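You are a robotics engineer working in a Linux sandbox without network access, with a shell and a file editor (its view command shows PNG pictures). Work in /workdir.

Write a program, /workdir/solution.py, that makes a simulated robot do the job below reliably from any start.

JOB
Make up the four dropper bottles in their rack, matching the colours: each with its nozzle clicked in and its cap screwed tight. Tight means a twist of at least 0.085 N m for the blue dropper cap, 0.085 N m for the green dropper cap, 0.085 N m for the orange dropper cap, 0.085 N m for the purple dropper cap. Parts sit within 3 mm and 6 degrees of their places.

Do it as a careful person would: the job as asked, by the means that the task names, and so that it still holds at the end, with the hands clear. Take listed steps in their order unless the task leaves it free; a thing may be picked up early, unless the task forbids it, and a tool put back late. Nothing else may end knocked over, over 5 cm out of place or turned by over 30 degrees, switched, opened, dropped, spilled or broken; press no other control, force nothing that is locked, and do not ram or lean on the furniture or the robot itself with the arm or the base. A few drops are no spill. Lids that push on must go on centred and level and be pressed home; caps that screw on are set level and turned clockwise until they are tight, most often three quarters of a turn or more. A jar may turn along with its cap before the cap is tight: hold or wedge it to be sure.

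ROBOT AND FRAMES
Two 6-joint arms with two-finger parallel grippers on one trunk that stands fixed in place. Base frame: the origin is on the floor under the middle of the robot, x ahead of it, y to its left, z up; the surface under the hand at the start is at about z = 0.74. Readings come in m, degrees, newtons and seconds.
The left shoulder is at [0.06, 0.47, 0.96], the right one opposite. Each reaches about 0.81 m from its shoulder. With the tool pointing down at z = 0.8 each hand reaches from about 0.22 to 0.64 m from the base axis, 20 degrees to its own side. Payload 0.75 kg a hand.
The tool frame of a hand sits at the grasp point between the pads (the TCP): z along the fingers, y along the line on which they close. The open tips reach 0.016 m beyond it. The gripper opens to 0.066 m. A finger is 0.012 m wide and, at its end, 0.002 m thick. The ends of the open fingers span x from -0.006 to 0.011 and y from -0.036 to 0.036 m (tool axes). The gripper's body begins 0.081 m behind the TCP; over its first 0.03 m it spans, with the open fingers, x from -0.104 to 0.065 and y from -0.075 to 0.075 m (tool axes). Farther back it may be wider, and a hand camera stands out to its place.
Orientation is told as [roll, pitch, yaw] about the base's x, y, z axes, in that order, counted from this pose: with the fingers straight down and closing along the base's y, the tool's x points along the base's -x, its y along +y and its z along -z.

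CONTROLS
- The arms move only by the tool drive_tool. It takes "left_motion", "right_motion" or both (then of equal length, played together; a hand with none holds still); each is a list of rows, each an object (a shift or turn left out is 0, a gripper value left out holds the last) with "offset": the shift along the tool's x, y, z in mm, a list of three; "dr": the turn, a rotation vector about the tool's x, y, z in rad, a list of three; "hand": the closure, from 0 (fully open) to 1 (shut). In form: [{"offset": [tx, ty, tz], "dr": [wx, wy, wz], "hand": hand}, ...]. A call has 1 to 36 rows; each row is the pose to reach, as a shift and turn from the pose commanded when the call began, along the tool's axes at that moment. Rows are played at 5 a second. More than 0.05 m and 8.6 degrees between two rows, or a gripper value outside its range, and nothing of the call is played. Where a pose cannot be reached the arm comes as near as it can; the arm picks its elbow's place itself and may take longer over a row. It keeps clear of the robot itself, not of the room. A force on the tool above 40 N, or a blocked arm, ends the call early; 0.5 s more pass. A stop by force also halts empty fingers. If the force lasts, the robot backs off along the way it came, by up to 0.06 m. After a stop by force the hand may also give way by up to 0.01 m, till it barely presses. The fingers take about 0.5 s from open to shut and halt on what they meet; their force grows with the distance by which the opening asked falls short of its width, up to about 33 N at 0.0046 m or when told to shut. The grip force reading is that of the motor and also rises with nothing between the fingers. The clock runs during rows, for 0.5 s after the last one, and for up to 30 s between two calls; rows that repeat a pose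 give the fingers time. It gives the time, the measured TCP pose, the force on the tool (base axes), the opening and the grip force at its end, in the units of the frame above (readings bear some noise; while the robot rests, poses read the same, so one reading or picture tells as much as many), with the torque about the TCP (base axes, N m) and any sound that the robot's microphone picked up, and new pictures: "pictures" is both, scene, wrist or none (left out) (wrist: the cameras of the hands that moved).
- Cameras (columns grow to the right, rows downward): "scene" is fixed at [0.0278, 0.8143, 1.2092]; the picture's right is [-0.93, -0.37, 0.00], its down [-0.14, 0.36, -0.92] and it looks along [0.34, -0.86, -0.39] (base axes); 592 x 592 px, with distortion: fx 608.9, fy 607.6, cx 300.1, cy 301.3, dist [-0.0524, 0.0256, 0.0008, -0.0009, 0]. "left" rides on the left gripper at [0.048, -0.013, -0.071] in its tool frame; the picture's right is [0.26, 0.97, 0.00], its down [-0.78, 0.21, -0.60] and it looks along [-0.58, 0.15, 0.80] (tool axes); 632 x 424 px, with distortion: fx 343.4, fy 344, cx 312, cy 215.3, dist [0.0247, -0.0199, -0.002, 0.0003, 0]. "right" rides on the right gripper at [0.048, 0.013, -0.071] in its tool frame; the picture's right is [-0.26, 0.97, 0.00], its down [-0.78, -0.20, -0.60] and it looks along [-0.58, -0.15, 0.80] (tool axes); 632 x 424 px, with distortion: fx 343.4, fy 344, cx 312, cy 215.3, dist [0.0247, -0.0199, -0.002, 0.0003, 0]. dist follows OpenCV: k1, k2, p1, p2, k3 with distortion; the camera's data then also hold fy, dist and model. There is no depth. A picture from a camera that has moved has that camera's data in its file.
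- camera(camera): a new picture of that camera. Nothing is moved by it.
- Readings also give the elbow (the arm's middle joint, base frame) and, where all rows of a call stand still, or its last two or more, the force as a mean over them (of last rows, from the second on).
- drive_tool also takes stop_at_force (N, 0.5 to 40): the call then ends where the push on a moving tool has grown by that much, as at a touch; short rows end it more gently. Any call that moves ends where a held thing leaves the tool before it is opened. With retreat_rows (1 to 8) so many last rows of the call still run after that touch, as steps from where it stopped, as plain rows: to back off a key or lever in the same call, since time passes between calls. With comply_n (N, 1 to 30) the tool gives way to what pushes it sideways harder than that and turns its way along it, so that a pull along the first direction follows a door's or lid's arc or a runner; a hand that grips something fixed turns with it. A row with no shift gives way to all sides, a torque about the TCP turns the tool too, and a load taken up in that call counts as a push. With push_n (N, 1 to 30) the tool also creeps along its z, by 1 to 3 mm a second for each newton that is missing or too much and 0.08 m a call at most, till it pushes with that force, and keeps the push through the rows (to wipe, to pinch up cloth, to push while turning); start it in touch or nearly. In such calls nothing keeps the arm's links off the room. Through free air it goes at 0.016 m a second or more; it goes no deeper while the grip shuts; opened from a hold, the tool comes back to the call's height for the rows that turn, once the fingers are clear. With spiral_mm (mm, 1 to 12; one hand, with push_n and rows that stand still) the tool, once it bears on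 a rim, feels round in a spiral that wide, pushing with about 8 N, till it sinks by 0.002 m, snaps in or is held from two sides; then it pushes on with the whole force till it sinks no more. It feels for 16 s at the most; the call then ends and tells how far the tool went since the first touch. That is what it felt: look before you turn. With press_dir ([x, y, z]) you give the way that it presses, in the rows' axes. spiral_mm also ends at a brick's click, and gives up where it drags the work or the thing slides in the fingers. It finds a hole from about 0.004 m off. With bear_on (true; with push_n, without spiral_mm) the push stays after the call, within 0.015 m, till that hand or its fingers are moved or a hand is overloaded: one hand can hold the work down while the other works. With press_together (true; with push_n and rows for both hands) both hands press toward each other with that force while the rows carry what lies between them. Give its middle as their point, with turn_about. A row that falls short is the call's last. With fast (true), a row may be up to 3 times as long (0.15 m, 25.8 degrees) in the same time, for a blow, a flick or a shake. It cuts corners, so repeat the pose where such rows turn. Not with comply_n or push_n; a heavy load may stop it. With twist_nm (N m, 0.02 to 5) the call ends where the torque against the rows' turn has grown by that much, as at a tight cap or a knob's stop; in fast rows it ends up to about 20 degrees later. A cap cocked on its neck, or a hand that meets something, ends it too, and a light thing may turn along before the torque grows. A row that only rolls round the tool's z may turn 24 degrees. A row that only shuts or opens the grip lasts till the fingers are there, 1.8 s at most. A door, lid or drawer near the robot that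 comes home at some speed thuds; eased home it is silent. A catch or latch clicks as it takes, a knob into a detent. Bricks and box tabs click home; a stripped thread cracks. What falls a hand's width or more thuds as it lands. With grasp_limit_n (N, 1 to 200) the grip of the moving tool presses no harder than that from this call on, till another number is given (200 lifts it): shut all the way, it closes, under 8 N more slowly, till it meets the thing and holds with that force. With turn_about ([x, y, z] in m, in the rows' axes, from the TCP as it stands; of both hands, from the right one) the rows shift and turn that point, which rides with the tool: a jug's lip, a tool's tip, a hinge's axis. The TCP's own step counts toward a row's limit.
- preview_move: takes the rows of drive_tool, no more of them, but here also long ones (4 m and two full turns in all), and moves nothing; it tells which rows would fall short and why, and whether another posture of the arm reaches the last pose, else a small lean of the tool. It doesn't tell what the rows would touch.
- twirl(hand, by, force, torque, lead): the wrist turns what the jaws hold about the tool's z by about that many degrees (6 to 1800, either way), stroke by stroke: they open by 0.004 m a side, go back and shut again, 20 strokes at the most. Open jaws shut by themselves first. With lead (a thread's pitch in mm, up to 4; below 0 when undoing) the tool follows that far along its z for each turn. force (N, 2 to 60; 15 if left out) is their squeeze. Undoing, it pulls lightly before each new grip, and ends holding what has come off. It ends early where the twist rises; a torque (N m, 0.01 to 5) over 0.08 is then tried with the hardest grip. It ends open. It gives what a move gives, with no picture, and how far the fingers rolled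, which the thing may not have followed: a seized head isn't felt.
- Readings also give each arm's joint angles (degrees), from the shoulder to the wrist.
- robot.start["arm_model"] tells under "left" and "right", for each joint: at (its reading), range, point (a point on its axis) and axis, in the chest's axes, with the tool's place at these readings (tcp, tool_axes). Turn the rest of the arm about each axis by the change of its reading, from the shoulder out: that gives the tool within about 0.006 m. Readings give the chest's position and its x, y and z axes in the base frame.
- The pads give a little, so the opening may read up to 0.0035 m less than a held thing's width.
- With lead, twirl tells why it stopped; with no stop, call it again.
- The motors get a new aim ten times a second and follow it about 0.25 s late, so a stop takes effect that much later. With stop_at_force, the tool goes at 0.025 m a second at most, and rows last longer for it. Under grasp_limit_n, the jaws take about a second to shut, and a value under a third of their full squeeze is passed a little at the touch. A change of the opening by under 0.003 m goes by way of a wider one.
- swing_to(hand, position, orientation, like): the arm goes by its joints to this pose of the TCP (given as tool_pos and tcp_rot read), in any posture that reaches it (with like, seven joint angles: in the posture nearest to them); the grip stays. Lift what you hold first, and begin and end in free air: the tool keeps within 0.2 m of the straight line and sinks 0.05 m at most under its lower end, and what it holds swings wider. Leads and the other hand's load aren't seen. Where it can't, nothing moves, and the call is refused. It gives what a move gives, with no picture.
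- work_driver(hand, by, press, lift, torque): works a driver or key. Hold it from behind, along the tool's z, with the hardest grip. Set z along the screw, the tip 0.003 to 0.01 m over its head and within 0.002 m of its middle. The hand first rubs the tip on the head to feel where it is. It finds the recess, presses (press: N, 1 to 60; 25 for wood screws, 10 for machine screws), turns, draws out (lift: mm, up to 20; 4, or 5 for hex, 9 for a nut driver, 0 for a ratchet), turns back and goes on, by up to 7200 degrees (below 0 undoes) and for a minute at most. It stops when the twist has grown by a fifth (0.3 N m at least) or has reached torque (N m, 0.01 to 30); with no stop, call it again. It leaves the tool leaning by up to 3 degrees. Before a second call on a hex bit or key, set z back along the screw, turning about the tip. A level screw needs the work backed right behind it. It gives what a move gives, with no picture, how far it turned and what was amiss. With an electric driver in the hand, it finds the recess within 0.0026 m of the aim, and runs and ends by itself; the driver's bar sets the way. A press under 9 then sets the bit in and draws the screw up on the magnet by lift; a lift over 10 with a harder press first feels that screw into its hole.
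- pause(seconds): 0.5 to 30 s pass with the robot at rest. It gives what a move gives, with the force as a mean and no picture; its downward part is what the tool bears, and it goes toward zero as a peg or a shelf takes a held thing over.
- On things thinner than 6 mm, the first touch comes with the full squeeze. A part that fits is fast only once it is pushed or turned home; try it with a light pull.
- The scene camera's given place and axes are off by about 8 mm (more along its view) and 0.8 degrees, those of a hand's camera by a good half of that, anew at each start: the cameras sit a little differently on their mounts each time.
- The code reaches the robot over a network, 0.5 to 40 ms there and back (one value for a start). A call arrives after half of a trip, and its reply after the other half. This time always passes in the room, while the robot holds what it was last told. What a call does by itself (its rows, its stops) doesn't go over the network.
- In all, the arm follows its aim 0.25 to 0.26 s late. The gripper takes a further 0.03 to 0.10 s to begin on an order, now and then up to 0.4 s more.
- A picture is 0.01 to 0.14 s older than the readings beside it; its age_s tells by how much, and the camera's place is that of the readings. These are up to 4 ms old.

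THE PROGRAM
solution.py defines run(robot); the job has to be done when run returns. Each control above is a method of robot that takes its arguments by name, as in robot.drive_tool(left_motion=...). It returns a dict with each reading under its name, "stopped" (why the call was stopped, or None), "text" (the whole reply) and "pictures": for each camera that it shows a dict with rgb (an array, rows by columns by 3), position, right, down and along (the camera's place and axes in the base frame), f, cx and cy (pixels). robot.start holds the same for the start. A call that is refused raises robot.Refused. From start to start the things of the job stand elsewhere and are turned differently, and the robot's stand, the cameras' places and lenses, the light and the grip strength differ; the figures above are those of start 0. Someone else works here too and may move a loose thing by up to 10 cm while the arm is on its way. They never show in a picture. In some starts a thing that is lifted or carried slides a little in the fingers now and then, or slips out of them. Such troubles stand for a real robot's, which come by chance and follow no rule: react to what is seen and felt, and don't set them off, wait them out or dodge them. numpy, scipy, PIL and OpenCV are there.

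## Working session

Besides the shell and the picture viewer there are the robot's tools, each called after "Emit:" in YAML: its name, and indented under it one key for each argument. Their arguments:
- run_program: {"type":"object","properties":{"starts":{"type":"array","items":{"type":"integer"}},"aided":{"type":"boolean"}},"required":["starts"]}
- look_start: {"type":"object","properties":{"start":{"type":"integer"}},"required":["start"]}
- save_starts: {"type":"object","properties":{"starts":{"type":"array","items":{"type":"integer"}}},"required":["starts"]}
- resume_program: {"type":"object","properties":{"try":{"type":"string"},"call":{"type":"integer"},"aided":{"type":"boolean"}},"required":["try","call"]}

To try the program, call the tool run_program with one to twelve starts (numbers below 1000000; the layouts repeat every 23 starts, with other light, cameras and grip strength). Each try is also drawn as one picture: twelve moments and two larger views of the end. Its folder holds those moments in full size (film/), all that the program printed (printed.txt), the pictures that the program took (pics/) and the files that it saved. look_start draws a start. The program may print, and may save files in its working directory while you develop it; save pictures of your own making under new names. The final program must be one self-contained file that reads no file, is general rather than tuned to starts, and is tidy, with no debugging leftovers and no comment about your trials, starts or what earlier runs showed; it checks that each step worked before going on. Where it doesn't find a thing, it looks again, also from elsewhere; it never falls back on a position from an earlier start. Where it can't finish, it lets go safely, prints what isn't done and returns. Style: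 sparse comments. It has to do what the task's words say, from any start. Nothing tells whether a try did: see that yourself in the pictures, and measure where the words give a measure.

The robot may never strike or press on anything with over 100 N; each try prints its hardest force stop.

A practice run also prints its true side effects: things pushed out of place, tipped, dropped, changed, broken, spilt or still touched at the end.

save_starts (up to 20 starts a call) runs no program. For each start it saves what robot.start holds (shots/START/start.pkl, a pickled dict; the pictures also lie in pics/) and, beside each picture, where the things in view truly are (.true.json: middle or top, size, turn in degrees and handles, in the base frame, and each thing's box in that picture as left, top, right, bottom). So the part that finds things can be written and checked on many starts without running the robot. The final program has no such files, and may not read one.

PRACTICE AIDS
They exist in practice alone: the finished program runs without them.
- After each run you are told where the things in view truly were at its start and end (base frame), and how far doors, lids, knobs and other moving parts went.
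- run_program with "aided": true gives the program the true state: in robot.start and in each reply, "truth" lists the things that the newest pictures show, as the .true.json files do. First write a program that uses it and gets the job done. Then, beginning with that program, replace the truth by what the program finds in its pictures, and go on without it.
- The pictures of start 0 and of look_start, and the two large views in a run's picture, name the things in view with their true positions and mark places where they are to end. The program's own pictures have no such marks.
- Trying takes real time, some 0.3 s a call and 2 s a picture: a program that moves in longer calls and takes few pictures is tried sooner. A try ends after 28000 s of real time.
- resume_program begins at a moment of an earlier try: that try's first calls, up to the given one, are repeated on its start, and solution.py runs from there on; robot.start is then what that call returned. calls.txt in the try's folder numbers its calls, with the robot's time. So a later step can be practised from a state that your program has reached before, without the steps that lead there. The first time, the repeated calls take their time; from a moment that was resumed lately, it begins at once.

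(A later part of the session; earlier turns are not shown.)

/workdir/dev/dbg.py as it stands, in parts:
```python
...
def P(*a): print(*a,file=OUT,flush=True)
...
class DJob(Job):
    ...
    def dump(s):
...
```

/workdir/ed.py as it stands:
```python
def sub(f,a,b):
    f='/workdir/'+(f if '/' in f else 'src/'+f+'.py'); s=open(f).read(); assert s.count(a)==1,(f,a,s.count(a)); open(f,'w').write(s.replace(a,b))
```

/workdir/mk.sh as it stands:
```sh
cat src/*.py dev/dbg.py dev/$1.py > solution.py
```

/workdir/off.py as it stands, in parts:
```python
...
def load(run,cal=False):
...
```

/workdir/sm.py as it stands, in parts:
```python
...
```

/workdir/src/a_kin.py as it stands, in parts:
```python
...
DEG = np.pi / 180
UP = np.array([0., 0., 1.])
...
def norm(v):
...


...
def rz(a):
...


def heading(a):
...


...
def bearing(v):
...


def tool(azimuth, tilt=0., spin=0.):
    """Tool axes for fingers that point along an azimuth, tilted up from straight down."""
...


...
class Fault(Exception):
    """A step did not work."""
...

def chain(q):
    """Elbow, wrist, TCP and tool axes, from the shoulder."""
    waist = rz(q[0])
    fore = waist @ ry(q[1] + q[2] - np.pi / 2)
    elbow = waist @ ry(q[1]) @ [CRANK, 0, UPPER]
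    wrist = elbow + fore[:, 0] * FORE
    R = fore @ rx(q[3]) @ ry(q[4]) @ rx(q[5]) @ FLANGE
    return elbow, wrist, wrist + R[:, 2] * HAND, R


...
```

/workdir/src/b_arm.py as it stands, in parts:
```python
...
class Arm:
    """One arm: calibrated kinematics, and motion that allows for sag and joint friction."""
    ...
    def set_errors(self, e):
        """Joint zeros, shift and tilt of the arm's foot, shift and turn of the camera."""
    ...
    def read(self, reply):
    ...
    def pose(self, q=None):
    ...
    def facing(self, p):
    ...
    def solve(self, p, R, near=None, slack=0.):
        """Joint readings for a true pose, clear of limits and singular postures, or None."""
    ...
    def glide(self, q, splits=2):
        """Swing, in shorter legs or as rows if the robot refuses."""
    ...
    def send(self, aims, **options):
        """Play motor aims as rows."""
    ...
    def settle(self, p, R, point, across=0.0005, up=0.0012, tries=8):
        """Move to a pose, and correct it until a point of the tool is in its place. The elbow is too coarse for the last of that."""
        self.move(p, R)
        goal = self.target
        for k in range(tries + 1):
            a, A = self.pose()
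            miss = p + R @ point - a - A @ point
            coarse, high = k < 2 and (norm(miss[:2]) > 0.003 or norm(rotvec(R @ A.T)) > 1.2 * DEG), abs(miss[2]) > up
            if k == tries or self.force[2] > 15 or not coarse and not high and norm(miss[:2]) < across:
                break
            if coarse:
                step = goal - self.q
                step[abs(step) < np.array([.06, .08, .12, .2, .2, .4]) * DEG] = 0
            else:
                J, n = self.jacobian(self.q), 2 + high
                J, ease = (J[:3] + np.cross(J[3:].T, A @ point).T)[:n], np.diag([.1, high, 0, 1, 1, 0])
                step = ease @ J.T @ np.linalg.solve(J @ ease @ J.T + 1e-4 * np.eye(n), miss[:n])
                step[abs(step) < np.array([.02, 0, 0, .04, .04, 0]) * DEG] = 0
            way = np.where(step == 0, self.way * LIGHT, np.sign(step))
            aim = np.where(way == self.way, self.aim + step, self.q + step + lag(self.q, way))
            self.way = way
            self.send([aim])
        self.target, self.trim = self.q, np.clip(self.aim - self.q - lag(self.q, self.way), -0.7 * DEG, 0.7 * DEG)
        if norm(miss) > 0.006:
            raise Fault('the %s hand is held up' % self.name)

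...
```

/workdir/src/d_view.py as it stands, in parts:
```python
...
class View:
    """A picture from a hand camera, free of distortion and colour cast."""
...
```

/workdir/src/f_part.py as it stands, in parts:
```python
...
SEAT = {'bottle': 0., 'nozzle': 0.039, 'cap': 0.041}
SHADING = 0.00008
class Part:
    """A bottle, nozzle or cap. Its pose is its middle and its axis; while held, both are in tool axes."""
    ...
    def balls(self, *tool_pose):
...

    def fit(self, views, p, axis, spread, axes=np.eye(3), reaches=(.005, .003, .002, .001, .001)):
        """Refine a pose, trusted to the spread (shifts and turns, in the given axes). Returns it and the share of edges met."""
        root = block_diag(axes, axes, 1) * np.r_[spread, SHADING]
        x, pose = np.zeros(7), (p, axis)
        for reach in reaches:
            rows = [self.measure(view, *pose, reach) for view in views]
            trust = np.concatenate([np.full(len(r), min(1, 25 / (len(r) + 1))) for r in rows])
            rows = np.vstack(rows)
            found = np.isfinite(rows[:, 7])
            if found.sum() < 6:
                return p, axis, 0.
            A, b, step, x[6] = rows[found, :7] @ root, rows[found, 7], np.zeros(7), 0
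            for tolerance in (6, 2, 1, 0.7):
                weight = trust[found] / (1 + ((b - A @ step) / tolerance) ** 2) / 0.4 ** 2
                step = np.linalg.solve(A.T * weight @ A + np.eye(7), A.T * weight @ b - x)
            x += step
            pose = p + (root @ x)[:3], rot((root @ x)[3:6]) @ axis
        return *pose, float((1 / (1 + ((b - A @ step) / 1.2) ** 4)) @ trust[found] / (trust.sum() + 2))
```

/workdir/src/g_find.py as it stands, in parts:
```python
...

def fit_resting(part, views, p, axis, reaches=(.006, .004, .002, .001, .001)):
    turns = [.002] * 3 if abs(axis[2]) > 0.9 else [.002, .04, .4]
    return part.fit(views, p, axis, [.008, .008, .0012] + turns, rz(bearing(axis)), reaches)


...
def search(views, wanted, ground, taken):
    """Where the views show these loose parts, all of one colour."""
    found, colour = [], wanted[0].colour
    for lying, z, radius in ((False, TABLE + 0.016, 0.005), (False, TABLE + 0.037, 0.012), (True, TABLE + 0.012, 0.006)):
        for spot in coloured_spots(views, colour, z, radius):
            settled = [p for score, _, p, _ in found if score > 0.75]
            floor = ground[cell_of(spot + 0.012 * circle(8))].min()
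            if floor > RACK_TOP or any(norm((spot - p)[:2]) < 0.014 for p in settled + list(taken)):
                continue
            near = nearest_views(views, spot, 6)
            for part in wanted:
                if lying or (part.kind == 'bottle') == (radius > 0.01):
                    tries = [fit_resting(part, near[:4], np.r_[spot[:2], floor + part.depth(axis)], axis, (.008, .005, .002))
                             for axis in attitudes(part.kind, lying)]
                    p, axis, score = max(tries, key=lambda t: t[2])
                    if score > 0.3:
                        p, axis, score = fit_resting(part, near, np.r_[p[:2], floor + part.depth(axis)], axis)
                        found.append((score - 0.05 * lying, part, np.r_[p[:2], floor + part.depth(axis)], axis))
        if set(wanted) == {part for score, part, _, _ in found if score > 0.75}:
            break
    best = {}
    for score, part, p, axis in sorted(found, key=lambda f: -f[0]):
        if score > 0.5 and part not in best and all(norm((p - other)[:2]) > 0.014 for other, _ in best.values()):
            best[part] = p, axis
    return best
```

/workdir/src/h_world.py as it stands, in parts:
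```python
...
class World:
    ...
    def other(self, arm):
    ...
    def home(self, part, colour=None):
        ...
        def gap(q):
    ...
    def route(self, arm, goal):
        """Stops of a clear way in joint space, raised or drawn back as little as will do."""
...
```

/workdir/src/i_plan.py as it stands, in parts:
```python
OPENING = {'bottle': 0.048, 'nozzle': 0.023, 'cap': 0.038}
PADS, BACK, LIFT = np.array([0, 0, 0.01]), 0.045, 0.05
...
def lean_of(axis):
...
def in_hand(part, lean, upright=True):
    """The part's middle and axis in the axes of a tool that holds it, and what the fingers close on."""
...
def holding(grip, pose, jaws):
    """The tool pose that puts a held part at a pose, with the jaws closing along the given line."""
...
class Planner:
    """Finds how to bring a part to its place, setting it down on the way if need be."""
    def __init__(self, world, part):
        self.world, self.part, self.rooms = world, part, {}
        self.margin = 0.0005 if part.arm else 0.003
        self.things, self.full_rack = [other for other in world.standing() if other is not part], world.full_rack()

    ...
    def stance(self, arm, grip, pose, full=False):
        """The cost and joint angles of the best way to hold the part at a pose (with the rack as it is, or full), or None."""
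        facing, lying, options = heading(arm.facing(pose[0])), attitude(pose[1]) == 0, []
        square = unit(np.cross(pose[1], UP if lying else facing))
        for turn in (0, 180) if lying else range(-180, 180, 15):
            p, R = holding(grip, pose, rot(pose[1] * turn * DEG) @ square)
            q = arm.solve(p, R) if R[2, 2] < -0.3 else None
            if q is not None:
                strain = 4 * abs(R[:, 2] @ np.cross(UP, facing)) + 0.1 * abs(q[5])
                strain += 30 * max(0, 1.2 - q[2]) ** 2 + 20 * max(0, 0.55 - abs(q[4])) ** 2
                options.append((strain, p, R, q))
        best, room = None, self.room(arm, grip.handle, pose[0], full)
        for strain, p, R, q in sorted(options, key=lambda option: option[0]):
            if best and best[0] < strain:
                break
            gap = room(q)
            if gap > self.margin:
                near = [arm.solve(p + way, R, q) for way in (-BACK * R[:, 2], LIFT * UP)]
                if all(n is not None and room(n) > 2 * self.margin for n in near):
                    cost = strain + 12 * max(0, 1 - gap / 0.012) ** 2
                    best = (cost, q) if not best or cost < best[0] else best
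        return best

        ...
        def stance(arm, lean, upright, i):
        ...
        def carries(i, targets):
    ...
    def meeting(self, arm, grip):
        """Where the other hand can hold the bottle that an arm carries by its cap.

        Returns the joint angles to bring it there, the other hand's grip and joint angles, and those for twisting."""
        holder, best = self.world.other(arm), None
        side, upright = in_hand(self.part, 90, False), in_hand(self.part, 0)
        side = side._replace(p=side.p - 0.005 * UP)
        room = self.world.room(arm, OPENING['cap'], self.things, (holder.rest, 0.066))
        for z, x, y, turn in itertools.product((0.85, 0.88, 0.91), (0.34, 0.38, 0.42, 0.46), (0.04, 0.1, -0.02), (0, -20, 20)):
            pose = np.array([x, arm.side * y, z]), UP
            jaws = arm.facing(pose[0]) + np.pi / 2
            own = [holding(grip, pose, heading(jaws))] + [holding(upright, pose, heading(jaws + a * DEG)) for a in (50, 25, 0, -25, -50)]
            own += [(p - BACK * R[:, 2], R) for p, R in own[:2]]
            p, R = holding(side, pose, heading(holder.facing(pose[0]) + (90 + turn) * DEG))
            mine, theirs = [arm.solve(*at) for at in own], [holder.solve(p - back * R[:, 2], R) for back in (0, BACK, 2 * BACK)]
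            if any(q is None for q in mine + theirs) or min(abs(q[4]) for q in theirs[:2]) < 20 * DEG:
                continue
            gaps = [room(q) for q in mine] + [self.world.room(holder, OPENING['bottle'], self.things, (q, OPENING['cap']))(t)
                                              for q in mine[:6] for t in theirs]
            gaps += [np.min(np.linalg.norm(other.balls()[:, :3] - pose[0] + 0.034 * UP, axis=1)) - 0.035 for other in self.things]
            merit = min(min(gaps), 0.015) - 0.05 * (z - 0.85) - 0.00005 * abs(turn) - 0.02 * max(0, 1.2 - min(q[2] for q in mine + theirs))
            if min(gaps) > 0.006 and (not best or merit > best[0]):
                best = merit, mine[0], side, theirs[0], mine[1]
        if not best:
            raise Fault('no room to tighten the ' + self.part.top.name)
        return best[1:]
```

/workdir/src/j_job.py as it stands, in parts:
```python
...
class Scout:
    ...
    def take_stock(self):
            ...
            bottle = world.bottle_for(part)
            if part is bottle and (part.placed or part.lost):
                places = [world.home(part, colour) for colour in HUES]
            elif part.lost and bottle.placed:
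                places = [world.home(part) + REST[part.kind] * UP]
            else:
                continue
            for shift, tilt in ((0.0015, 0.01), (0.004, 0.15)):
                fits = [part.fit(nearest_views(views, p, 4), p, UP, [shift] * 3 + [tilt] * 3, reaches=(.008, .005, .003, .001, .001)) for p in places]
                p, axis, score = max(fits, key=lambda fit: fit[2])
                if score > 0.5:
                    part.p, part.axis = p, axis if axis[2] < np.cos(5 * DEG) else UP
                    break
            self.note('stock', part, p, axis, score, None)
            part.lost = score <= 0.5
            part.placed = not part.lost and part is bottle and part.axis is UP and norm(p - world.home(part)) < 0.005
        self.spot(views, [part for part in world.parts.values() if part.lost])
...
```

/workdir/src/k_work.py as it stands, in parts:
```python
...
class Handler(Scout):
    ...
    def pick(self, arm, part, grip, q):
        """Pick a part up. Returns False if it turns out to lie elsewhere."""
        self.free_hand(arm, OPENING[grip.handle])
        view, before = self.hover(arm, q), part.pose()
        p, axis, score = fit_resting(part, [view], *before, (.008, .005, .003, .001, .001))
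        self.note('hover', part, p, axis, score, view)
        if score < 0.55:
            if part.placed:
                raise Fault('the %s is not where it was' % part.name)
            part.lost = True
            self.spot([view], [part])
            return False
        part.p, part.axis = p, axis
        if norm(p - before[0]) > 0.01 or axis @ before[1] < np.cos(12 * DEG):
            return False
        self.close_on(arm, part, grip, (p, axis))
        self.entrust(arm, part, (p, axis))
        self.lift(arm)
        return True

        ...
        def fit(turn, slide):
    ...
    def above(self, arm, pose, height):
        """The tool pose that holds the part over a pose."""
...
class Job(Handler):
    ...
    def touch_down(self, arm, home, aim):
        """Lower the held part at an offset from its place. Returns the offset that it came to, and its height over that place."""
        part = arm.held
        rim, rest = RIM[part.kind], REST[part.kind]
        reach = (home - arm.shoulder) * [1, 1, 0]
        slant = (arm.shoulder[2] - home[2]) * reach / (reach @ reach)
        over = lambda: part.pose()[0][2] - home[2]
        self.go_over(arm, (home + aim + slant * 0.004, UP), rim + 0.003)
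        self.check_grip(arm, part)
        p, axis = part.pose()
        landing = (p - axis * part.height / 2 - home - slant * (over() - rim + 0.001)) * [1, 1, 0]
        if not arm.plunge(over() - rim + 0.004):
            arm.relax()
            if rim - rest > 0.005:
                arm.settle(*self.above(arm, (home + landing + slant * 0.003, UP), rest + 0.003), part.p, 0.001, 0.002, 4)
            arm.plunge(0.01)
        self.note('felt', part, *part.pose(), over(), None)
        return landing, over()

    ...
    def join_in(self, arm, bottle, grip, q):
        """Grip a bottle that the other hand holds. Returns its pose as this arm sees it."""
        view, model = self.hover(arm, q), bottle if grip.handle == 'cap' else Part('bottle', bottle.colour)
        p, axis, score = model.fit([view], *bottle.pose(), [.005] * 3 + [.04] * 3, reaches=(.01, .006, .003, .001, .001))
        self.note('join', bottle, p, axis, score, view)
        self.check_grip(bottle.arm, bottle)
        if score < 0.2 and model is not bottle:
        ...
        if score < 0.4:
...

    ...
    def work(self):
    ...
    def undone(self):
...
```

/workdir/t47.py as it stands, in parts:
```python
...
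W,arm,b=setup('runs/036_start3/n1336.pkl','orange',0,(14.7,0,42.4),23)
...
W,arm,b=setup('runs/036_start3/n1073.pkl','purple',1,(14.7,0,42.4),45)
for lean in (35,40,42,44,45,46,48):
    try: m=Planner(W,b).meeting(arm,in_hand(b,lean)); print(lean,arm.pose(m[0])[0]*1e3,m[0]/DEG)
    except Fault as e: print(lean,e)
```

```bash
cd /workdir && cat > t48.py <<'E'
from off import *
import sys
np.set_printoptions(precision=1,suppress=True,linewidth=200)
rng=np.random.default_rng(0); R=[]
for run in sorted(glob.glob(sys.argv[1])):
    D=pickle.load(open(run+'/data.pkl','rb')); D['pics']=[p for p in D['pics'] if any(n[0]==p[0] and n[1] in('home','join','hover') for n in D['notes'])]
    job=types.SimpleNamespace(robot=types.SimpleNamespace(start=D['start'])); A=[Arm(job,'left'),Arm(job,'right')]
    N=[n for n in D['notes'] if n[1] in('home','join','hover') and n[2] in n[6] and 'bottle' in n[2]]
    errs=np.array([n[3]-n[6][n[2]]['centre'] for n in N]); pos=np.array([n[3] for n in N])
    for n,what,name,p,axis,score,T in N:
        _,an,pic,q,w,_,err=next(x for x in D['pics'] if x[0]==n); a=A[an=='right']; a.q,a.width=q,w; a.set_errors(err); v=View(a,pic)
        if T[name]['tilt']>10: continue
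        col=name.split()[0]; b=Part('bottle',col); c=np.array(T[name]['centre'])
        for k in('nozzle','cap'):
            t=T.get(col+' '+k)
            if t and norm(np.array(t['centre'])-c-UP*SEAT[k])<.005 : b.top=Part(k,col); b.top.placed=True
        if (col+' nozzle') not in T and not b.top: pass
        side=what=='join' and abs(v.tool[2,2])<.3
        if side: b.top=None
        near=np.linalg.norm(pos-p,axis=1)<.15; ref=c+np.median(errs[near],axis=0)*[1,1,.5]
        for rep in range(2):
            p0=ref+rng.normal(0,.0013,3)*[1,1,what=='join']
            sp,re={'home':([.005,.005,.0012,.01,.01,.01],(.005,.003,.002,.001,.001)),'join':([.005]*3+[.04]*3,(.01,.006,.003,.001,.001)),'hover':([.008,.008,.0012]+[.002]*3,(.008,.005,.003,.001,.001))}[what]
            row=[]
            for r in (re,(.003,.002,.001,.001),(.0015,.001,.001)):
                f=b.fit([v],p0,UP,sp,reaches=r); row.append((norm(f[0]-ref)*1e3,f[2],norm((f[0]-p0)/sp[:3])))
            R.append((run[5:],n,what,side,np.array(row)))
pickle.dump(R,open(sys.argv[2],'wb'))
E
(python t48.py 'runs/033*' v/r1.pkl & python t48.py 'runs/036*' v/r2.pkl; wait); python - <<'E'
import pickle,numpy as np
np.set_printoptions(precision=2,suppress=True,linewidth=200)
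R=pickle.load(open('/workdir/v/r1.pkl','rb'))+pickle.load(open('/workdir/v/r2.pkl','rb'))
for what in('home','join','hover'):
    X=np.array([r[4] for r in R if r[2]==what]); print(what,len(X))
    pick=lambda cols,pen: X[np.arange(len(X)),np.array(cols)[np.argmax(X[:,cols,1]-pen*X[:,cols,2],1)]]
    for name,Y in (('wide',X[:,0]),('mid',X[:,1]),('narrow',X[:,2]),('w+m',pick([0,1],.03)),('w+n',pick([0,2],.03)),('all',pick([0,1,2],.03))):
        print('  ',name,np.percentile(Y[:,0],[50,90,99,100]),'>4.5:',(Y[:,0]>4.5).sum(),'score',np.percentile(Y[:,1],[0,2,10,50]))
for r in R:
    if r[4][0,0]>5: print(*r[:4],r[4].ravel())
E
```

```text
home 358
   wide [ 0.9   1.64  3.1  11.56] >4.5: 2 score [0.49 0.63 0.71 0.82]
   mid [0.89 1.6  2.76 6.53] >4.5: 1 score [0.44 0.64 0.71 0.82]
   narrow [0.92 1.66 3.35 6.46] >4.5: 1 score [0.1 0.4 0.7 0.8]
   w+m [0.89 1.64 2.76 6.53] >4.5: 1 score [0.44 0.64 0.71 0.82]
   w+n [ 0.9   1.63  2.76 11.56] >4.5: 1 score [0.58 0.66 0.71 0.82]
   all [0.89 1.63 2.76 6.53] >4.5: 1 score [0.44 0.66 0.71 0.82]
join 154
   wide [ 1.05  2.07 15.99 18.46] >4.5: 3 score [0.51 0.7  0.71 0.83]
   mid [1.04 2.05 2.62 2.66] >4.5: 0 score [0.7  0.7  0.72 0.83]
   narrow [1.08 2.16 3.4  3.77] >4.5: 0 score [0.18 0.38 0.71 0.83]
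   w+m [1.05 2.06 2.62 2.66] >4.5: 0 score [0.7  0.7  0.72 0.83]
   w+n [1.04 2.1  2.63 2.64] >4.5: 0 score [0.7  0.7  0.72 0.83]
   all [1.04 2.1  2.63 2.64] >4.5: 0 score [0.7  0.7  0.72 0.83]
hover 160
   wide [0.98 1.93 2.8  3.13] >4.5: 0 score [0.62 0.66 0.71 0.82]
   mid [0.98 1.93 2.8  3.14] >4.5: 0 score [0.62 0.66 0.71 0.82]
   narrow [1.03 2.06 3.55 5.03] >4.5: 1 score [0.12 0.62 0.7  0.81]
   w+m [0.98 1.93 2.8  3.13] >4.5: 0 score [0.62 0.66 0.71 0.82]
   w+n [0.98 1.93 2.8  3.13] >4.5: 0 score [0.62 0.67 0.71 0.82]
   all [0.98 1.93 2.8  3.13] >4.5: 0 score [0.62 0.67 0.71 0.82]
036_start3 1213 join True [16.    0.61  3.42  2.61  0.89  0.7   2.62  0.89  0.7 ]
036_start3 1213 join True [15.98  0.6   3.02  2.66  0.89  0.47  2.64  0.89  0.47]
036_start3 1362 join True [18.46  0.51  3.32  1.13  0.85  0.65  1.13  0.87  0.64]
036_start6 381 home False [11.56  0.62  7.61  6.53  0.44  1.6   6.46  0.35  3.22]
036_start6 458 home False [9.76 0.49 6.21 0.99 0.72 0.6  1.01 0.71 0.62]
```

```bash
cd /workdir && grep -h "   ! " runs/03[136]*/out.txt | grep -v snap | cut -c1-150; python - <<'E'
from ed import sub
sub('f_part','''    def fit(self, views, p, axis, spread, axes=np.eye(3), reaches=(.005, .003, .002, .001, .001)):
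        """Refine a pose, trusted to the spread (shifts and turns, in the given axes). Returns it and the share of edges met."""
        root = block_diag(axes, axes, 1) * np.r_[spread, SHADING]
        x, pose''','''    def fit(self, views, p, axis, spread, axes=np.eye(3), reach=0.005):
        """Refine a pose, trusted to the spread (shifts and turns, in the given axes). Returns it and the share of edges met.

        A far reach may catch on print or on a neighbour, so a short one is tried too."""
        root = block_diag(axes, axes, 1) * np.r_[spread, SHADING]
        fits = [self.converge(views, p, axis, root, [*first, .003, .002, .001, .001]) for first in ([reach, 0.6 * reach], [])]
        return max(fits, key=lambda fit: fit[2] - 0.03 * norm((fit[0] - p) @ axes / spread[:3]))

    def converge(self, views, p, axis, root, reaches):
        x, pose''')
sub('g_find','''def fit_resting(part, views, p, axis, reaches=(.006, .004, .002, .001, .001)):
    turns = [.002] * 3 if abs(axis[2]) > 0.9 else [.002, .04, .4]
    return part.fit(views, p, axis, [.008, .008, .0012] + turns, rz(bearing(axis)), reaches)
''','''def fit_resting(part, views, p, axis, rough=False):
    spread, axes = [.008, .008, .0012] + ([.002] * 3 if abs(axis[2]) > 0.9 else [.002, .04, .4]), rz(bearing(axis))
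    if rough:
        return part.converge(views, p, axis, spread, axes, (.008, .005, .002))
    return part.fit(views, p, axis, spread, axes, 0.008)
''')
sub('f_part','''        root = block_diag(axes, axes, 1) * np.r_[spread, SHADING]
        fits = [self.converge(views, p, axis, root, [*first''','''        fits = [self.converge(views, p, axis, spread, axes, [*first''')
sub('f_part','''    def converge(self, views, p, axis, root, reaches):
''','''    def converge(self, views, p, axis, spread, axes, reaches):
        root = block_diag(axes, axes, 1) * np.r_[spread, SHADING]
''')
sub('g_find',"axis, (.008, .005, .002))\n                             for","axis, rough=True)\n                             for")
sub('j_job',"reaches=(.008, .005, .003, .001, .001))","reach=0.008)")
sub('k_work',"*before, (.008, .005, .003, .001, .001))","*before)")
sub('k_work',"reaches=(.01, .006, .003, .001, .001))","reach=0.01)")
sub('a_kin','''def chain(q)''','''class Blocked(Fault):
    """Something keeps a hand from where it should be."""


def chain(q)''')
sub('b_arm',"raise Fault('the %s hand is held up'","raise Blocked('the %s hand is held up'")
sub('k_work','''                arm.settle(*self.above(arm, (home + landing + slant * 0.003, UP), rest + 0.003), part.p, 0.001, 0.002, 4)
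''','''                with contextlib.suppress(Blocked):
                    arm.settle(*self.above(arm, (home + landing + slant * 0.003, UP), rest + 0.003), part.p, 0.001, 0.002, 4)
''')
sub('i_plan','''        self.margin = 0.0005 if part.arm else 0.003
''','''        self.margin, self.slack = (0.0005, 2 * DEG) if part.arm else (0.003, 0.)
''')
sub('i_plan',"q = arm.solve(p, R) if R[2, 2] < -0.3 else None","q = arm.solve(p, R, None, self.slack) if R[2, 2] < -0.3 else None")
sub('i_plan',"near = [arm.solve(p + way, R, q) for","near = [arm.solve(p + way, R, q, 2 * self.slack) for")
s=open('src/i_plan.py').read(); i=s.index("        holder, best = self.world.other(arm), None")
open('src/i_plan.py','w').write(s[:i]+'''        holder, options, best = self.world.other(arm), [], None
        side, upright = in_hand(self.part, 90, False), in_hand(self.part, 0)
        side = side._replace(p=side.p - 0.005 * UP)

        def stances(who, grip, spot, turn, steps_back):
            p, R = holding(grip, (spot, UP), heading(who.facing(spot) + (90 + turn) * DEG))
            return [who.solve(p - k * BACK * R[:, 2], R) for k in range(steps_back + 1)]

        for x, y, z in itertools.product((0.34, 0.38, 0.42, 0.46), (0.04, 0.1, -0.02), (0.85, 0.88, 0.91)):
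            spot = np.array([x, arm.side * y, z])
            twisting = [q for turn in (50, 25, 0, -25, -50) for q in stances(arm, upright, spot, turn, turn == 50)]
            for turn, swivel in itertools.product((0, -20, 20), (0, -25, 25)):
                mine, theirs = stances(arm, grip, spot, swivel, 1) + twisting, stances(holder, side, spot, turn, 2)
                if all(q is not None for q in mine + theirs) and min(abs(q[4]) for q in theirs[:2]) > 20 * DEG:
                    strain = 50 * (z - 0.85) + 0.05 * (abs(turn) + abs(swivel)) + 20 * max(0, 1.2 - min(q[2] for q in mine + theirs))
                    options.append((strain + 20 * max(0, 0.45 - abs(mine[0][4])), spot, mine, theirs))
        room = self.world.room(arm, OPENING['cap'], self.things, (holder.rest, 0.066))
        for strain, spot, mine, theirs in sorted(options, key=lambda option: option[0]):
            if best and best[0] < strain:
                break
            beside = [self.world.room(holder, OPENING['bottle'], self.things, (q, OPENING['cap'])) for q in mine]
            gaps = [room(q) for q in mine] + [gap(q) for gap in beside for q in theirs]
            gaps += [np.linalg.norm(other.balls()[:, :3] - spot + 0.034 * UP, axis=1).min() - 0.035 for other in self.things]
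            cost = strain + 1000 * max(0, 0.015 - min(gaps))
            if min(gaps) > 0.006 and (not best or cost < best[0]):
                best = cost, mine[0], side, theirs[0], mine[2]
        if not best:
            raise Fault('no room to tighten the ' + self.part.top.name)
        return best[1:]
''')
E
sed -i 's/m\[0\]\/DEG)/m[0]\/DEG,m[2]\/DEG)/' t47.py; time python t47.py
```

```text
   ! 449 drive_tool stopped in row 2 (right hand): the held thing left the tool; the commanded pose is now the measured one None
   ! 323 drive_tool stopped in row 2 (right hand): the force on the tool passed its limit at 41 N (the readings are from after the stop); the commande
[14.4  0.  42.4]
21 None
22 None
23 (np.float64(6.6), array([-39.7,  59. ,  41.8,   3.9,  55.2,   2.6]))
24 (np.float64(5.4), array([-39.7,  57.7,  44.7,   4. ,  52.7,   2.5]))
25 (np.float64(4.7), array([-39.7,  56.5,  47.2,   4. ,  50.2,   2.5]))
26 (np.float64(4.5), array([-39.7,  55.4,  49.6,   4. ,  47.9,   2.5]))
30 (np.float64(5.2), array([-36.9,  53. ,  55.8,  -8.9,  42. ,  27.6]))
35 (np.float64(7.8), array([-48.6,  60.2,  43.8,  36.9,  57.4, -64.5]))
35 [ 374.8 -102.3  893.7] [ 56.9  16.2 109.5 -39.5  28.9  64.5] [-53.2  54.9  86.6  38.4 -57.7 -17.8]
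40 [ 374.1 -102.6  893.2] [ 58.1  15.7 113.  -54.4  25.9  79.6] [-53.2  54.9  86.6  38.4 -57.7 -17.8]
42 [ 373.9 -102.7  892.9] [ 58.6  15.6 114.4 -61.2  25.3  86.6] [-53.2  54.9  86.6  38.4 -57.7 -17.8]
44 [ 373.7 -102.8  892.7] [ 59.   15.6 115.6 -68.2  25.   93.8] [-53.2  54.9  86.6  38.4 -57.7 -17.8]
45 [ 373.5 -102.9  892.6] [ 59.3  15.6 116.3 -71.8  25.   97.4] [-53.2  54.9  86.6  38.4 -57.7 -17.8]
46 [ 373.4 -102.9  892.4] [ 59.5  15.7 116.9 -75.3  25.1 101.1] [-53.2  54.9  86.6  38.4 -57.7 -17.8]
48 [ 373.2 -103.   892.2] [ 60.   15.8 118.  -82.3  25.7 108.2] [-53.2  54.9  86.6  38.4 -57.7 -17.8]
real	0m2.778s
user	0m2.881s
sys	0m0.048s
```

```bash
cd /workdir && python - <<'E'
from ed import sub
sub('i_plan',"(0, 6, 12, 18, 24, 35, 45, -20, -35)","(0, 6, 12, 18, 24, 29, 35, 40, 45, -20, -35)")
sub('k_work','''        holder, lean = self.world.other(arm), round(lean_of(bottle.axis) / DEG)
        there, side, to_hold, to_twist = Planner(self.world, bottle).meeting(arm, in_hand(bottle, lean))
''','''        holder, planner = self.world.other(arm), Planner(self.world, bottle)
        grips = [in_hand(bottle, lean_of(bottle.axis) / DEG + more) for more in (0, 3, -3)]
        there, side, to_hold, to_twist = planner.meeting(arm, grips[0])
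        homeward = min(grips, key=lambda grip: (planner.stance(arm, grip, (self.world.home(bottle), UP)) or [np.inf])[0])
''')
sub('k_work',"self.join_in(arm, bottle, in_hand(bottle, lean), there))","self.join_in(arm, bottle, homeward, there))")
E
cat > dev/g4.py <<'E'
class TJob(DJob):
    """Drops a carried part at chosen carries."""
    def pick(s,arm,part,grip,q):
        ok=super().pick(arm,part,grip,q)
        if ok: s.picks+=1; s.due=s.picks in s.drops
        return ok
    def travel(s,arm,goal):
        if arm.held and s.due:
            s.due=False; stop=s.world.route(arm,goal)[0]; arm.glide(arm.q+(stop-arm.q)*s.rng.uniform(.1,.8))
            P(s.n,'INJECT drop',arm.held.name,arm.held.pose()[0]*1e3)
            c=arm.closure; arm.closure=max(0,1-(arm.width+.012)/.066); arm.send([arm.aim]); arm.closure=c; arm.send([arm.aim]*2)
            t=s.T[arm.held.name]; raise Fault('the held thing left the tool')
        super().travel(arm,goal)
def run(robot):
    J=TJob(robot); J.rng=np.random.default_rng(int(abs(robot.start['left_tool_pos'][0])*1e7)); J.picks=0; J.due=False
    J.drops={int(J.rng.integers(1,6)),int(J.rng.integers(7,13)),int(J.rng.integers(14,22))}
    try:
        J.work(); P('UNDONE',J.undone())
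    except Exception: P(traceback.format_exc()[-620:])
    finally: J.dump()
E
sed -i 's/MAXF=7/MAXF=9/' dev/dbg.py; (python t24.py 0 1 2 3 4 5 6 7 8 9 10 > v/a.txt & python t24.py 11 12 13 14 15 16 17 18 19 20 21 22 > v/b.txt; wait; cat v/a.txt v/b.txt); sh mk.sh g4
```

```text
0 7s  l0 l6 l18 l24r6 l24 l12 r18 r18 r0l6 r24 r18 r24 | l0 l12 r18 r6
1 8s  l12 l0 l0 l18 r45 r35 r35 r29 r24l24 r12l6 r35 r29 | l18 l6 l0 l0
2 10s  l24 l29 l-35 l6r12 r0l29 r45 r24 r12 r0l29 r0l29 r24 r12 | l29 l29 l35 r12
3 23s  l6 l18 l29 l0r45 r6l12 r6l24 r0l35 r45 r6l18 ? l29 r18r45 | l12 l24 l29 r45!
4 8s  l0 l6 l18 l0r18 l29! l24 l29 r35 r6l6 l6 r24 r24 | l0 l6 l18 r18
5 5s  l29 l18 l18 l12 r45 r40 r12 r24 l35 r35 r18 r6 | l29 l24 l18 r6
6 12s  r35 r12 l0r0 r18 r6 r6 r0 r-115r-51r0 r6 r0 r0 r0 | r6 r0 r0 r0
7 7s  l0 l0 l18 l24 r40 r29 l24 l24 r35 l45 r29 r29 | l0 l0 l12 r29
8 17s  l0 l0 l12 l18 r18l12 r-90r59l12 l18 r24 r6l6 r29l6 r6l12 r29 | l0 l6 l12 r24
9 9s  l0 l0 l6 l0 l24 r24 l0 l24 r18 l0 r0l18 r0l6 | l0 l0 l0 l0
10 7s  l6 l18 l0r29 l0r35 r24 r24 l35 r29 r24 r29 r29 r29 | l6 l24 r29 r35
11 11s  l0 l0 l6 l18 l12 r-115r59r45 l6 r18 l0 l6 r29 r18 | l0 l0 l6 r18
12 9s  l0 l6 l0 l0 l12 l18 l35 l0 r0l0 r40l0 l0 r6l0 | l0 l0 l0 l0
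13 10s  l6 l0 l0 l6 l0 r29l0 l0 l6 r12l6 r12l0 l18 l24 | l0 l0 l0 l6
14 11s  l0 l0 l0 l6 r40 r18l6 r0l6 r18l6 r35 l0 r29l0 l18 | l0 l0 l0 l12
15 7s  l40 l24 l6 l0 r18 l45 r18 r12 r18 r24 r24 r12 | r18 r18 l12 l0
16 13s  l0 l12 l18 l29 r35 r40 r45 r29l40 l29 r40 l24 r0l29 | l0 l12 l24 l29!
17 18s  move blue nozzle:l40 move green cap:r35 l0 l12 l18 l0r24 l6 l12 r35 r24 r135l59l6 l12 r0l18 r29 | l12 l12 l29 r29
18 8s  l0 l6 l6 l12 r29l0 l18 r35 l18 r0l6 l0 r29 r18 | l0 l0 l6 r24
19 8s  l18 l18 l12 l6 r0 r18 r29 r0l6 r0 r12 r29 r0l6 | r0 r18 l12 l6
20 19s  l0r35 r29 l35 l29 r40 r-115r59r18 r18 r0 r-135r62r45 l45 l35 r0 | r45 r29 r12 r6
21 14s  l29 l18 r24 l29r0 r90r59l12 r24 r12 r6 r6l12 r24 r12 r6 | l12 l24 r12 r6
22 10s  l6 l6 l18 l6r0 r35 r24 r12 r0 r0l18 r18 r12 l24r0 | l0 l12 r12 r0
```

Emit:
run_program:
  starts: [2,16,11,10]
  aided: true

```text
start 2: the program ran to its end; ended at 1318 s after 1129 calls; force stops 0; side effects: none; picture: runs/037_start2/film.png
truly, at the start (base frame, m): dropper rack middle [0.511, 0.009, 0.751], turned -126.0 degrees; blue dropper bottle middle [0.314, 0.121, 0.774], turned 147.0 degrees; green dropper bottle middle [0.503, 0.158, 0.774], turned 167.0 degrees; orange dropper bottle middle [0.317, 0.258, 0.774], turned -159.0 degrees; purple dropper bottle middle [0.607, 0.349, 0.774], turned -128.0 degrees; blue dropper nozzle middle [0.343, -0.333, 0.752], turned 164.0 degrees; blue dropper cap middle [0.348, -0.244, 0.758], turned -131.0 degrees; green dropper nozzle middle [0.462, -0.411, 0.752], turned -96.0 degrees; green dropper cap middle [0.478, -0.294, 0.762], turned -119.0 degrees; orange dropper nozzle middle [0.335, -0.039, 0.752], turned 178.0 degrees; orange dropper cap middle [0.517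, -0.303, 0.762], turned -83.0 degrees; purple dropper nozzle middle [0.549, -0.436, 0.752], turned -74.0 degrees; purple dropper cap middle [0.583, -0.271, 0.762], turned -59.0 degrees; job tray middle [0.505, -0.267, 0.748], turned -93.0 degrees; leaflet middle [0.738, -0.001, 0.873], turned -87.0 degrees; job tray middle [0.475, 0.297, 0.746], turned -90.0 degrees
truly, at the end (base frame, m): dropper rack middle [0.512, 0.009, 0.751], turned -126.0 degrees; blue dropper bottle middle [0.565, 0.077, 0.78], turned -47.0 degrees; green dropper bottle middle [0.531, 0.032, 0.78], turned 14.0 degrees; orange dropper bottle middle [0.497, -0.016, 0.78], turned -123.0 degrees; purple dropper bottle middle [0.463, -0.064, 0.78], turned 148.0 degrees; blue dropper nozzle middle [0.45, 0.07, 0.747], turned 154.0 degrees; blue dropper cap middle [0.348, -0.244, 0.758], turned -131.0 degrees; green dropper cap middle [0.531, 0.032, 0.82], turned 71.0 degrees; orange dropper cap middle [0.497, -0.016, 0.82], turned 77.0 degrees; purple dropper cap middle [0.463, -0.064, 0.82], turned -166.0 degrees; leaflet middle [0.738, -0.001, 0.873], turned -87.0 degrees; job tray middle [0.505, -0.267, 0.748], turned -93.0 degrees; job tray middle [0.475, 0.297, 0.746], turned -90.0 degrees
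Trying again: the held thing left the tool.
Trying again: the held thing left the tool.
Trying again: no way to take hold of a part.
Trying again: no way to take hold of a part.
Trying again: no way to take hold of a part.
Trying again: no way to take hold of a part.

start 16: the program ran to its end; ended at 1695 s after 1523 calls; force stops 0; side effects: none; picture: runs/037_start16/film.png
truly, at the start (base frame, m): dropper rack middle [0.501, 0.058, 0.751], turned -14.0 degrees; blue dropper bottle middle [0.324, 0.432, 0.774], turned -166.0 degrees; green dropper bottle middle [0.318, 0.32, 0.774], turned 84.0 degrees; orange dropper bottle middle [0.498, 0.266, 0.778], turned -88.0 degrees; purple dropper bottle middle [0.352, 0.172, 0.774], turned 94.0 degrees; blue dropper nozzle middle [0.386, -0.157, 0.752], turned -140.0 degrees; blue dropper cap middle [0.347, -0.114, 0.758], turned 65.0 degrees; green dropper nozzle middle [0.6, -0.227, 0.752], turned -178.0 degrees; green dropper cap middle [0.506, -0.1, 0.758], turned 47.0 degrees; orange dropper nozzle middle [0.437, -0.118, 0.752], turned 12.0 degrees; orange dropper cap middle [0.343, 0.024, 0.758], turned -57.0 degrees; purple dropper nozzle middle [0.538, -0.031, 0.752], turned -78.0 degrees; purple dropper cap middle [0.577, -0.32, 0.758], turned 178.0 degrees; job tray middle [0.422, -0.295, 0.748], turned -84.0 degrees; job tray middle [0.506, 0.278, 0.746], turned -94.0 degrees
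truly, at the end (base frame, m): dropper rack middle [0.501, 0.058, 0.751], turned -14.0 degrees; blue dropper bottle middle [0.418, 0.081, 0.78], turned 99.0 degrees; green dropper bottle middle [0.473, 0.067, 0.78], turned 118.0 degrees; orange dropper bottle middle [0.531, 0.052, 0.78], turned 125.0 degrees; purple dropper bottle middle [0.586, 0.039, 0.78], turned 115.0 degrees; blue dropper cap middle [0.418, 0.081, 0.82], turned -78.0 degrees; green dropper cap middle [0.473, 0.067, 0.82], turned -120.0 degrees; orange dropper cap middle [0.531, 0.052, 0.82], turned 128.0 degrees; purple dropper cap middle [0.539, -0.006, 0.751], turned -47.0 degrees; job tray middle [0.506, 0.278, 0.746], turned -94.0 degrees; leaflet middle [0.74, 0.009, 0.873], turned -89.0 degrees; job tray middle [0.422, -0.295, 0.748], turned -84.0 degrees
Trying again: the held thing left the tool.
Trying again: the held thing left the tool.
Trying again: out of reach of the right arm.
Trying again: the held thing left the tool.
Trying again: the rack is not where it was.
Trying again: no way to take hold of a part.
Trying again: no way to take hold of a part.
Trying again: no way to take hold of a part.
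Trying again: no way to take hold of a part.

start 11: the program ran to its end; ended at 1127 s after 941 calls; force stops 0; side effects: none; picture: runs/037_start11/film.png
truly, at the start (base frame, m): dropper rack middle [0.436, 0.087, 0.751], turned -95.0 degrees; blue dropper bottle middle [0.47, 0.245, 0.774], turned -167.0 degrees; green dropper bottle middle [0.291, 0.374, 0.774], turned 114.0 degrees; orange dropper bottle middle [0.283, 0.259, 0.774], turned 111.0 degrees; purple dropper bottle middle [0.536, 0.252, 0.774], turned -165.0 degrees; blue dropper nozzle middle [0.518, 0.076, 0.752], turned 19.0 degrees; blue dropper cap middle [0.273, -0.029, 0.758], turned -122.0 degrees; green dropper nozzle middle [0.424, -0.044, 0.746], turned 3.0 degrees; green dropper cap middle [0.339, -0.022, 0.758], turned 59.0 degrees; orange dropper nozzle middle [0.293, 0.098, 0.752], turned -81.0 degrees; orange dropper cap middle [0.266, -0.273, 0.758], turned 82.0 degrees; purple dropper nozzle middle [0.291, -0.074, 0.752], turned -73.0 degrees; purple dropper cap middle [0.336, -0.216, 0.762], turned 90.0 degrees; job tray middle [0.434, 0.399, 0.746], turned -88.0 degrees; job tray middle [0.425, -0.173, 0.748], turned -90.0 degrees; leaflet middle [0.693, 0.086, 0.873], turned -89.0 degrees
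truly, at the end (base frame, m): dropper rack middle [0.436, 0.088, 0.751], turned -95.0 degrees; blue dropper bottle middle [0.447, 0.174, 0.78], turned 129.0 degrees; green dropper bottle middle [0.441, 0.116, 0.78], turned 78.0 degrees; orange dropper bottle middle [0.436, 0.059, 0.78], turned -56.0 degrees; purple dropper bottle middle [0.554, 0.036, 0.755], turned -80.0 degrees; blue dropper cap middle [0.447, 0.174, 0.82], turned -50.0 degrees; green dropper nozzle middle [0.424, -0.044, 0.746], turned 3.0 degrees; green dropper cap middle [0.341, 0.039, 0.758], turned 63.0 degrees; orange dropper cap middle [0.436, 0.059, 0.82], turned 64.0 degrees; purple dropper nozzle middle [0.291, -0.074, 0.752], turned -73.0 degrees; purple dropper cap middle [0.336, -0.216, 0.762], turned 90.0 degrees; leaflet middle [0.693, 0.086, 0.873], turned -89.0 degrees; job tray middle [0.425, -0.173, 0.748], turned -90.0 degrees; job tray middle [0.434, 0.399, 0.746], turned -88.0 degrees; face cloth middle [0.558, -0.658, 0.759], its own corners [[0.604, -0.759, 0.743], [0.611, -0.622, 0.746], [0.521, -0.53, 0.743], [0.481, -0.71, 0.744]], 32% lying open
Trying again: no way to take hold of a part.
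Trying again: no way to take hold of a part.
Trying again: no way to take hold of a part.
Trying again: the held thing left the tool.
Trying again: no way to take hold of a part.
Trying again: the held thing left the tool.
Trying again: no way to take hold of a part.
Trying again: no way to take hold of a part.
Trying again: no way to take hold of a part.

start 10: the program ran to its end; ended at 1203 s after 1064 calls; force stops 0; side effects: none; picture: runs/037_start10/film.png
truly, at the start (base frame, m): dropper rack middle [0.486, 0.0, 0.751], turned -40.0 degrees; blue dropper bottle middle [0.31, 0.056, 0.774], turned -50.0 degrees; green dropper bottle middle [0.609, 0.304, 0.774], turned -71.0 degrees; orange dropper bottle middle [0.396, 0.194, 0.774], turned -109.0 degrees; purple dropper bottle middle [0.457, 0.172, 0.774], turned 129.0 degrees; blue dropper nozzle middle [0.601, -0.309, 0.752], turned 12.0 degrees; blue dropper cap middle [0.558, -0.157, 0.762], turned 48.0 degrees; green dropper nozzle middle [0.596, -0.125, 0.752], turned 3.0 degrees; green dropper cap middle [0.344, -0.155, 0.758], turned 18.0 degrees; orange dropper nozzle middle [0.587, 0.13, 0.752], turned -32.0 degrees; orange dropper cap middle [0.537, -0.362, 0.758], turned 42.0 degrees; purple dropper nozzle middle [0.671, -0.305, 0.752], turned 112.0 degrees; purple dropper cap middle [0.408, -0.235, 0.762], turned 91.0 degrees; job tray middle [0.475, -0.223, 0.748], turned -90.0 degrees; job tray middle [0.427, 0.371, 0.746], turned -73.0 degrees
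truly, at the end (base frame, m): dropper rack middle [0.486, 0.0, 0.751], turned -40.0 degrees; blue dropper bottle middle [0.42, 0.057, 0.78], turned -39.0 degrees; green dropper bottle middle [0.465, 0.02, 0.78], turned -103.0 degrees; orange dropper bottle middle [0.51, -0.017, 0.78], turned 93.0 degrees; purple dropper bottle middle [0.554, -0.054, 0.78], turned 73.0 degrees; blue dropper nozzle middle [0.446, 0.404, 0.756], turned -155.0 degrees; blue dropper cap middle [0.558, -0.157, 0.762], turned 48.0 degrees; green dropper nozzle middle [0.465, 0.02, 0.819], turned 53.0 degrees; green dropper cap middle [0.344, -0.155, 0.758], turned 18.0 degrees; orange dropper nozzle middle [0.51, -0.017, 0.819], turned -46.0 degrees; orange dropper cap middle [0.537, -0.362, 0.758], turned 42.0 degrees; purple dropper nozzle middle [0.554, -0.054, 0.819], turned 137.0 degrees; purple dropper cap middle [0.408, -0.235, 0.762], turned 91.0 degrees; leaflet middle [0.728, 0.044, 0.873], turned -91.0 degrees; job tray middle [0.427, 0.371, 0.746], turned -74.0 degrees; job tray middle [0.475, -0.223, 0.748], turned -90.0 degrees
Trying again: the held thing left the tool.
Trying again: the right arm stopped: stopped (right hand): the held thing left the tool; the commanded pose is now the measured one.
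Trying again: the held thing left the tool.
```

```bash
cd /workdir && python sm.py 037
```

```text
== runs/037_start10

 -- 112 survey rms 0.29 lost [] err [('green bottle', array([-6.6,  3.4,  0. ])), ('orange nozzle', array([-6.2,  3.6,  0. ]))] odd [] 
 123 INJECT drop purple bottle [425.5 100.  839.8] 
 125 FAULT the held thing left the tool @ travel < bring < set_down < fetch < attempt 148 p.b p0 stock.16 | 180 p.b p0 | 217 o.b p1 | 255 p.b p1 | 286 g.b p1 | 315 b.b p1 | 353 o.n p1 | 387 p.n p1 | 
    ! 400 swing_to stopped (right hand): the held thing left the tool; the commanded pose is now the measured one thud 
 400 FAULT the right arm stopped: stopped (right hand): the held thing left the tool; the commanded pose is now the measured one @ swing < glide < travel < travel < bring 425 b.n p0 stock.55 stock.00 | 468 g.n p1 | 512 b.n p0 | 
    !! 527 swing_to Refusal('') 
 529 INJECT drop blue nozzle [444.3 391.6 788.6] 
 531 FAULT the held thing left the tool @ travel < bring < set_down < fetch < attempt 555 b.n p0 stock.44 stock.00 | 601 p.b p0 hover.14 | 799 p.b p0 hover.00 | 841 p.b p0 hover.09 | 972 p.b p0 hover.16 | 
 e "solution.py", line 917, in search 
 ValueError: need at least one array to concatenate 
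 calls 1063 pics 188 clock 0 real 1584 cpu 66 
== runs/037_start11

 -- 114 survey rms 0.20 lost [] err [] odd [('green nozzle', array([-0.3,  0.9, -0.2]))] 142 g.n p0 | 
 142 FAULT no way to take hold of a part @ fetch < attempt 162 g.n p0 | 
 162 FAULT no way to take hold of a part @ fetch < attempt 179 g.n p0 | 
 179 FAULT no way to take hold of a part @ fetch < attempt 196 g.n p0 | 
 207 INJECT drop purple bottle [470.2  41.3 862.7] 
 209 FAULT the held thing left the tool @ travel < bring < approach < insert < seat_bottle 230 p.b p0 stock.12 | 250 p.b p0 | 
 250 FAULT no way to take hold of a part @ fetch < attempt 268 p.b p0 | 299 o.b p1 | 350 g.b p2 | 387 b.b p1 | 424 o.n p1 | 458 b.n p1 | 
 476 INJECT drop blue cap [382.   54.9 870. ] 
    ! 477 drive_tool None thud 
 478 FAULT the held thing left the tool @ travel < bring < approach < insert < seat_cap 499 b.c p0 stock.00 | 506 b.c p0 hover.00 | 527 b.c p0 | 606 o.c p1 | 
    !! 620 swing_to Refusal('') 
    !! 621 swing_to Refusal('') 635 b.c p0 | 688 b.c p1 | 798 o.b p1 tw[0.2, 0.18, 0.21] dz40/24 | 885 b.b p1 tw[0.16, 0.18, 0.23] dz40/7 | 
 885 FAULT no way to take hold of a part @ fetch < attempt 905 p.b p0 | 
 905 FAULT no way to take hold of a part @ fetch < attempt 922 p.b p0 | 
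 922 FAULT no way to take hold of a part @ fetch < attempt 939 g.n p0 | 
 Traceback (most recent call last): 
 <run_path>.Fault: dev stop 
 calls 939 pics 114 clock 0 real 1726 cpu 103 
== runs/037_start16

 -- 112 survey rms 0.19 lost [] err [] odd [] 146 p.b p1 | 
 156 INJECT drop orange bottle [521.3 203.4 844.4] 
 158 FAULT the held thing left the tool @ travel < bring < approach < insert < seat_bottle 180 o.b p0 stock.26 | 215 o.b p1 | 251 g.b p1 | 287 b.b p1 | 294 p.n p0 hover.00 | 317 p.n p0 | 351 p.n p1 | 386 o.n p1 | 419 g.n p1 | 451 b.n p1 | 481 p.c p0 | 
 496 INJECT drop purple cap [501.2 -21.3 836.7] 
 498 FAULT the held thing left the tool @ travel < bring < approach < insert < seat_cap 520 p.c p0 stock.58 stock.15 | 
 526 FAULT out of reach of the right arm @ through < line < move < settle < close_on 544 p.c p0 stock.59 | 827 g.c p18 held.47 | 892 b.c p1 | 
 904 INJECT drop orange cap [490.7  21.9 910.1] 
    ! 905 drive_tool None thud 
 906 FAULT the held thing left the tool @ travel < bring < approach < insert < seat_cap 929 o.c p0 stock.58 stock.22 | 964 o.c p0 | 1059 o.c p1 | 
 1147 FAULT the rack is not where it was @ sight_rack < approach < insert < seat_bottle < fetch 1190 o.b p0 tw[0.15, 0.2, 0.19] dz41/15 | 1301 g.b p1 tw[0.16, 0.29, 0.21] dz40/17 | 1396 b.b p1 tw[0.15, 0.18, 0.26] dz41/12 | 1432 o.b p1 | 
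 1432 FAULT no way to take hold of a part @ fetch < attempt 1453 p.c p0 stock.43 | 
 1469 FAULT no way to take hold of a part @ fetch < attempt 1487 p.b p0 | 
 1487 FAULT no way to take hold of a part @ fetch < attempt 1505 p.b p0 | 
 1505 FAULT no way to take hold of a part @ fetch < attempt 1523 p.b p0 | 
 Traceback (most recent call last): 
 <run_path>.Fault: dev stop 
 calls 1523 pics 143 clock 0 real 2846 cpu 87 
== runs/037_start2

 -- 114 survey rms 0.23 lost [] err [('purple bottle', array([ 7. , -1.3,  0. ]))] odd [] 146 p.b p1 | 178 o.b p1 | 211 g.b p1 | 243 b.b p1 | 
 256 INJECT drop blue nozzle [ 353.1 -332.1  814.8] 
 258 FAULT the held thing left the tool @ travel < bring < set_down < fetch < attempt 279 b.n p0 stock.00 | 312 b.n p0 | 
    !! 329 swing_to Refusal('') 
    !! 331 swing_to Refusal('') 344 b.n p0 | 381 g.n p1 | 
 393 INJECT drop blue nozzle [453.   67.3 831.5] 
 395 FAULT the held thing left the tool @ travel < bring < approach < insert < seat_nozzle 417 b.n p0 stock.00 | 448 o.n p1 | 479 p.n p1 | 503 g.c p0 | 580 g.c p1 | 652 o.c p1 | 707 p.c p1 | 824 g.b p1 tw[0.18, 0.23, 0.24] dz41/21 | 947 o.b p1 tw[0.18, 0.18, 0.24] dz40/24 | 1036 p.b p1 tw[0.17, 0.27, 0.2] dz41/10 | 
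 1036 FAULT no way to take hold of a part @ fetch < attempt 1057 b.n p0 | 
 1057 FAULT no way to take hold of a part @ fetch < attempt 1075 b.n p0 | 
 1075 FAULT no way to take hold of a part @ fetch < attempt 1093 b.n p0 | 
 1093 FAULT no way to take hold of a part @ fetch < attempt 1111 b.n p0 | 
 UNDONE ['the blue nozzle is not clicked in', 'the blue cap is not screwed tight'] 
 calls 1127 pics 119 clock 0 real 2085 cpu 70 
```

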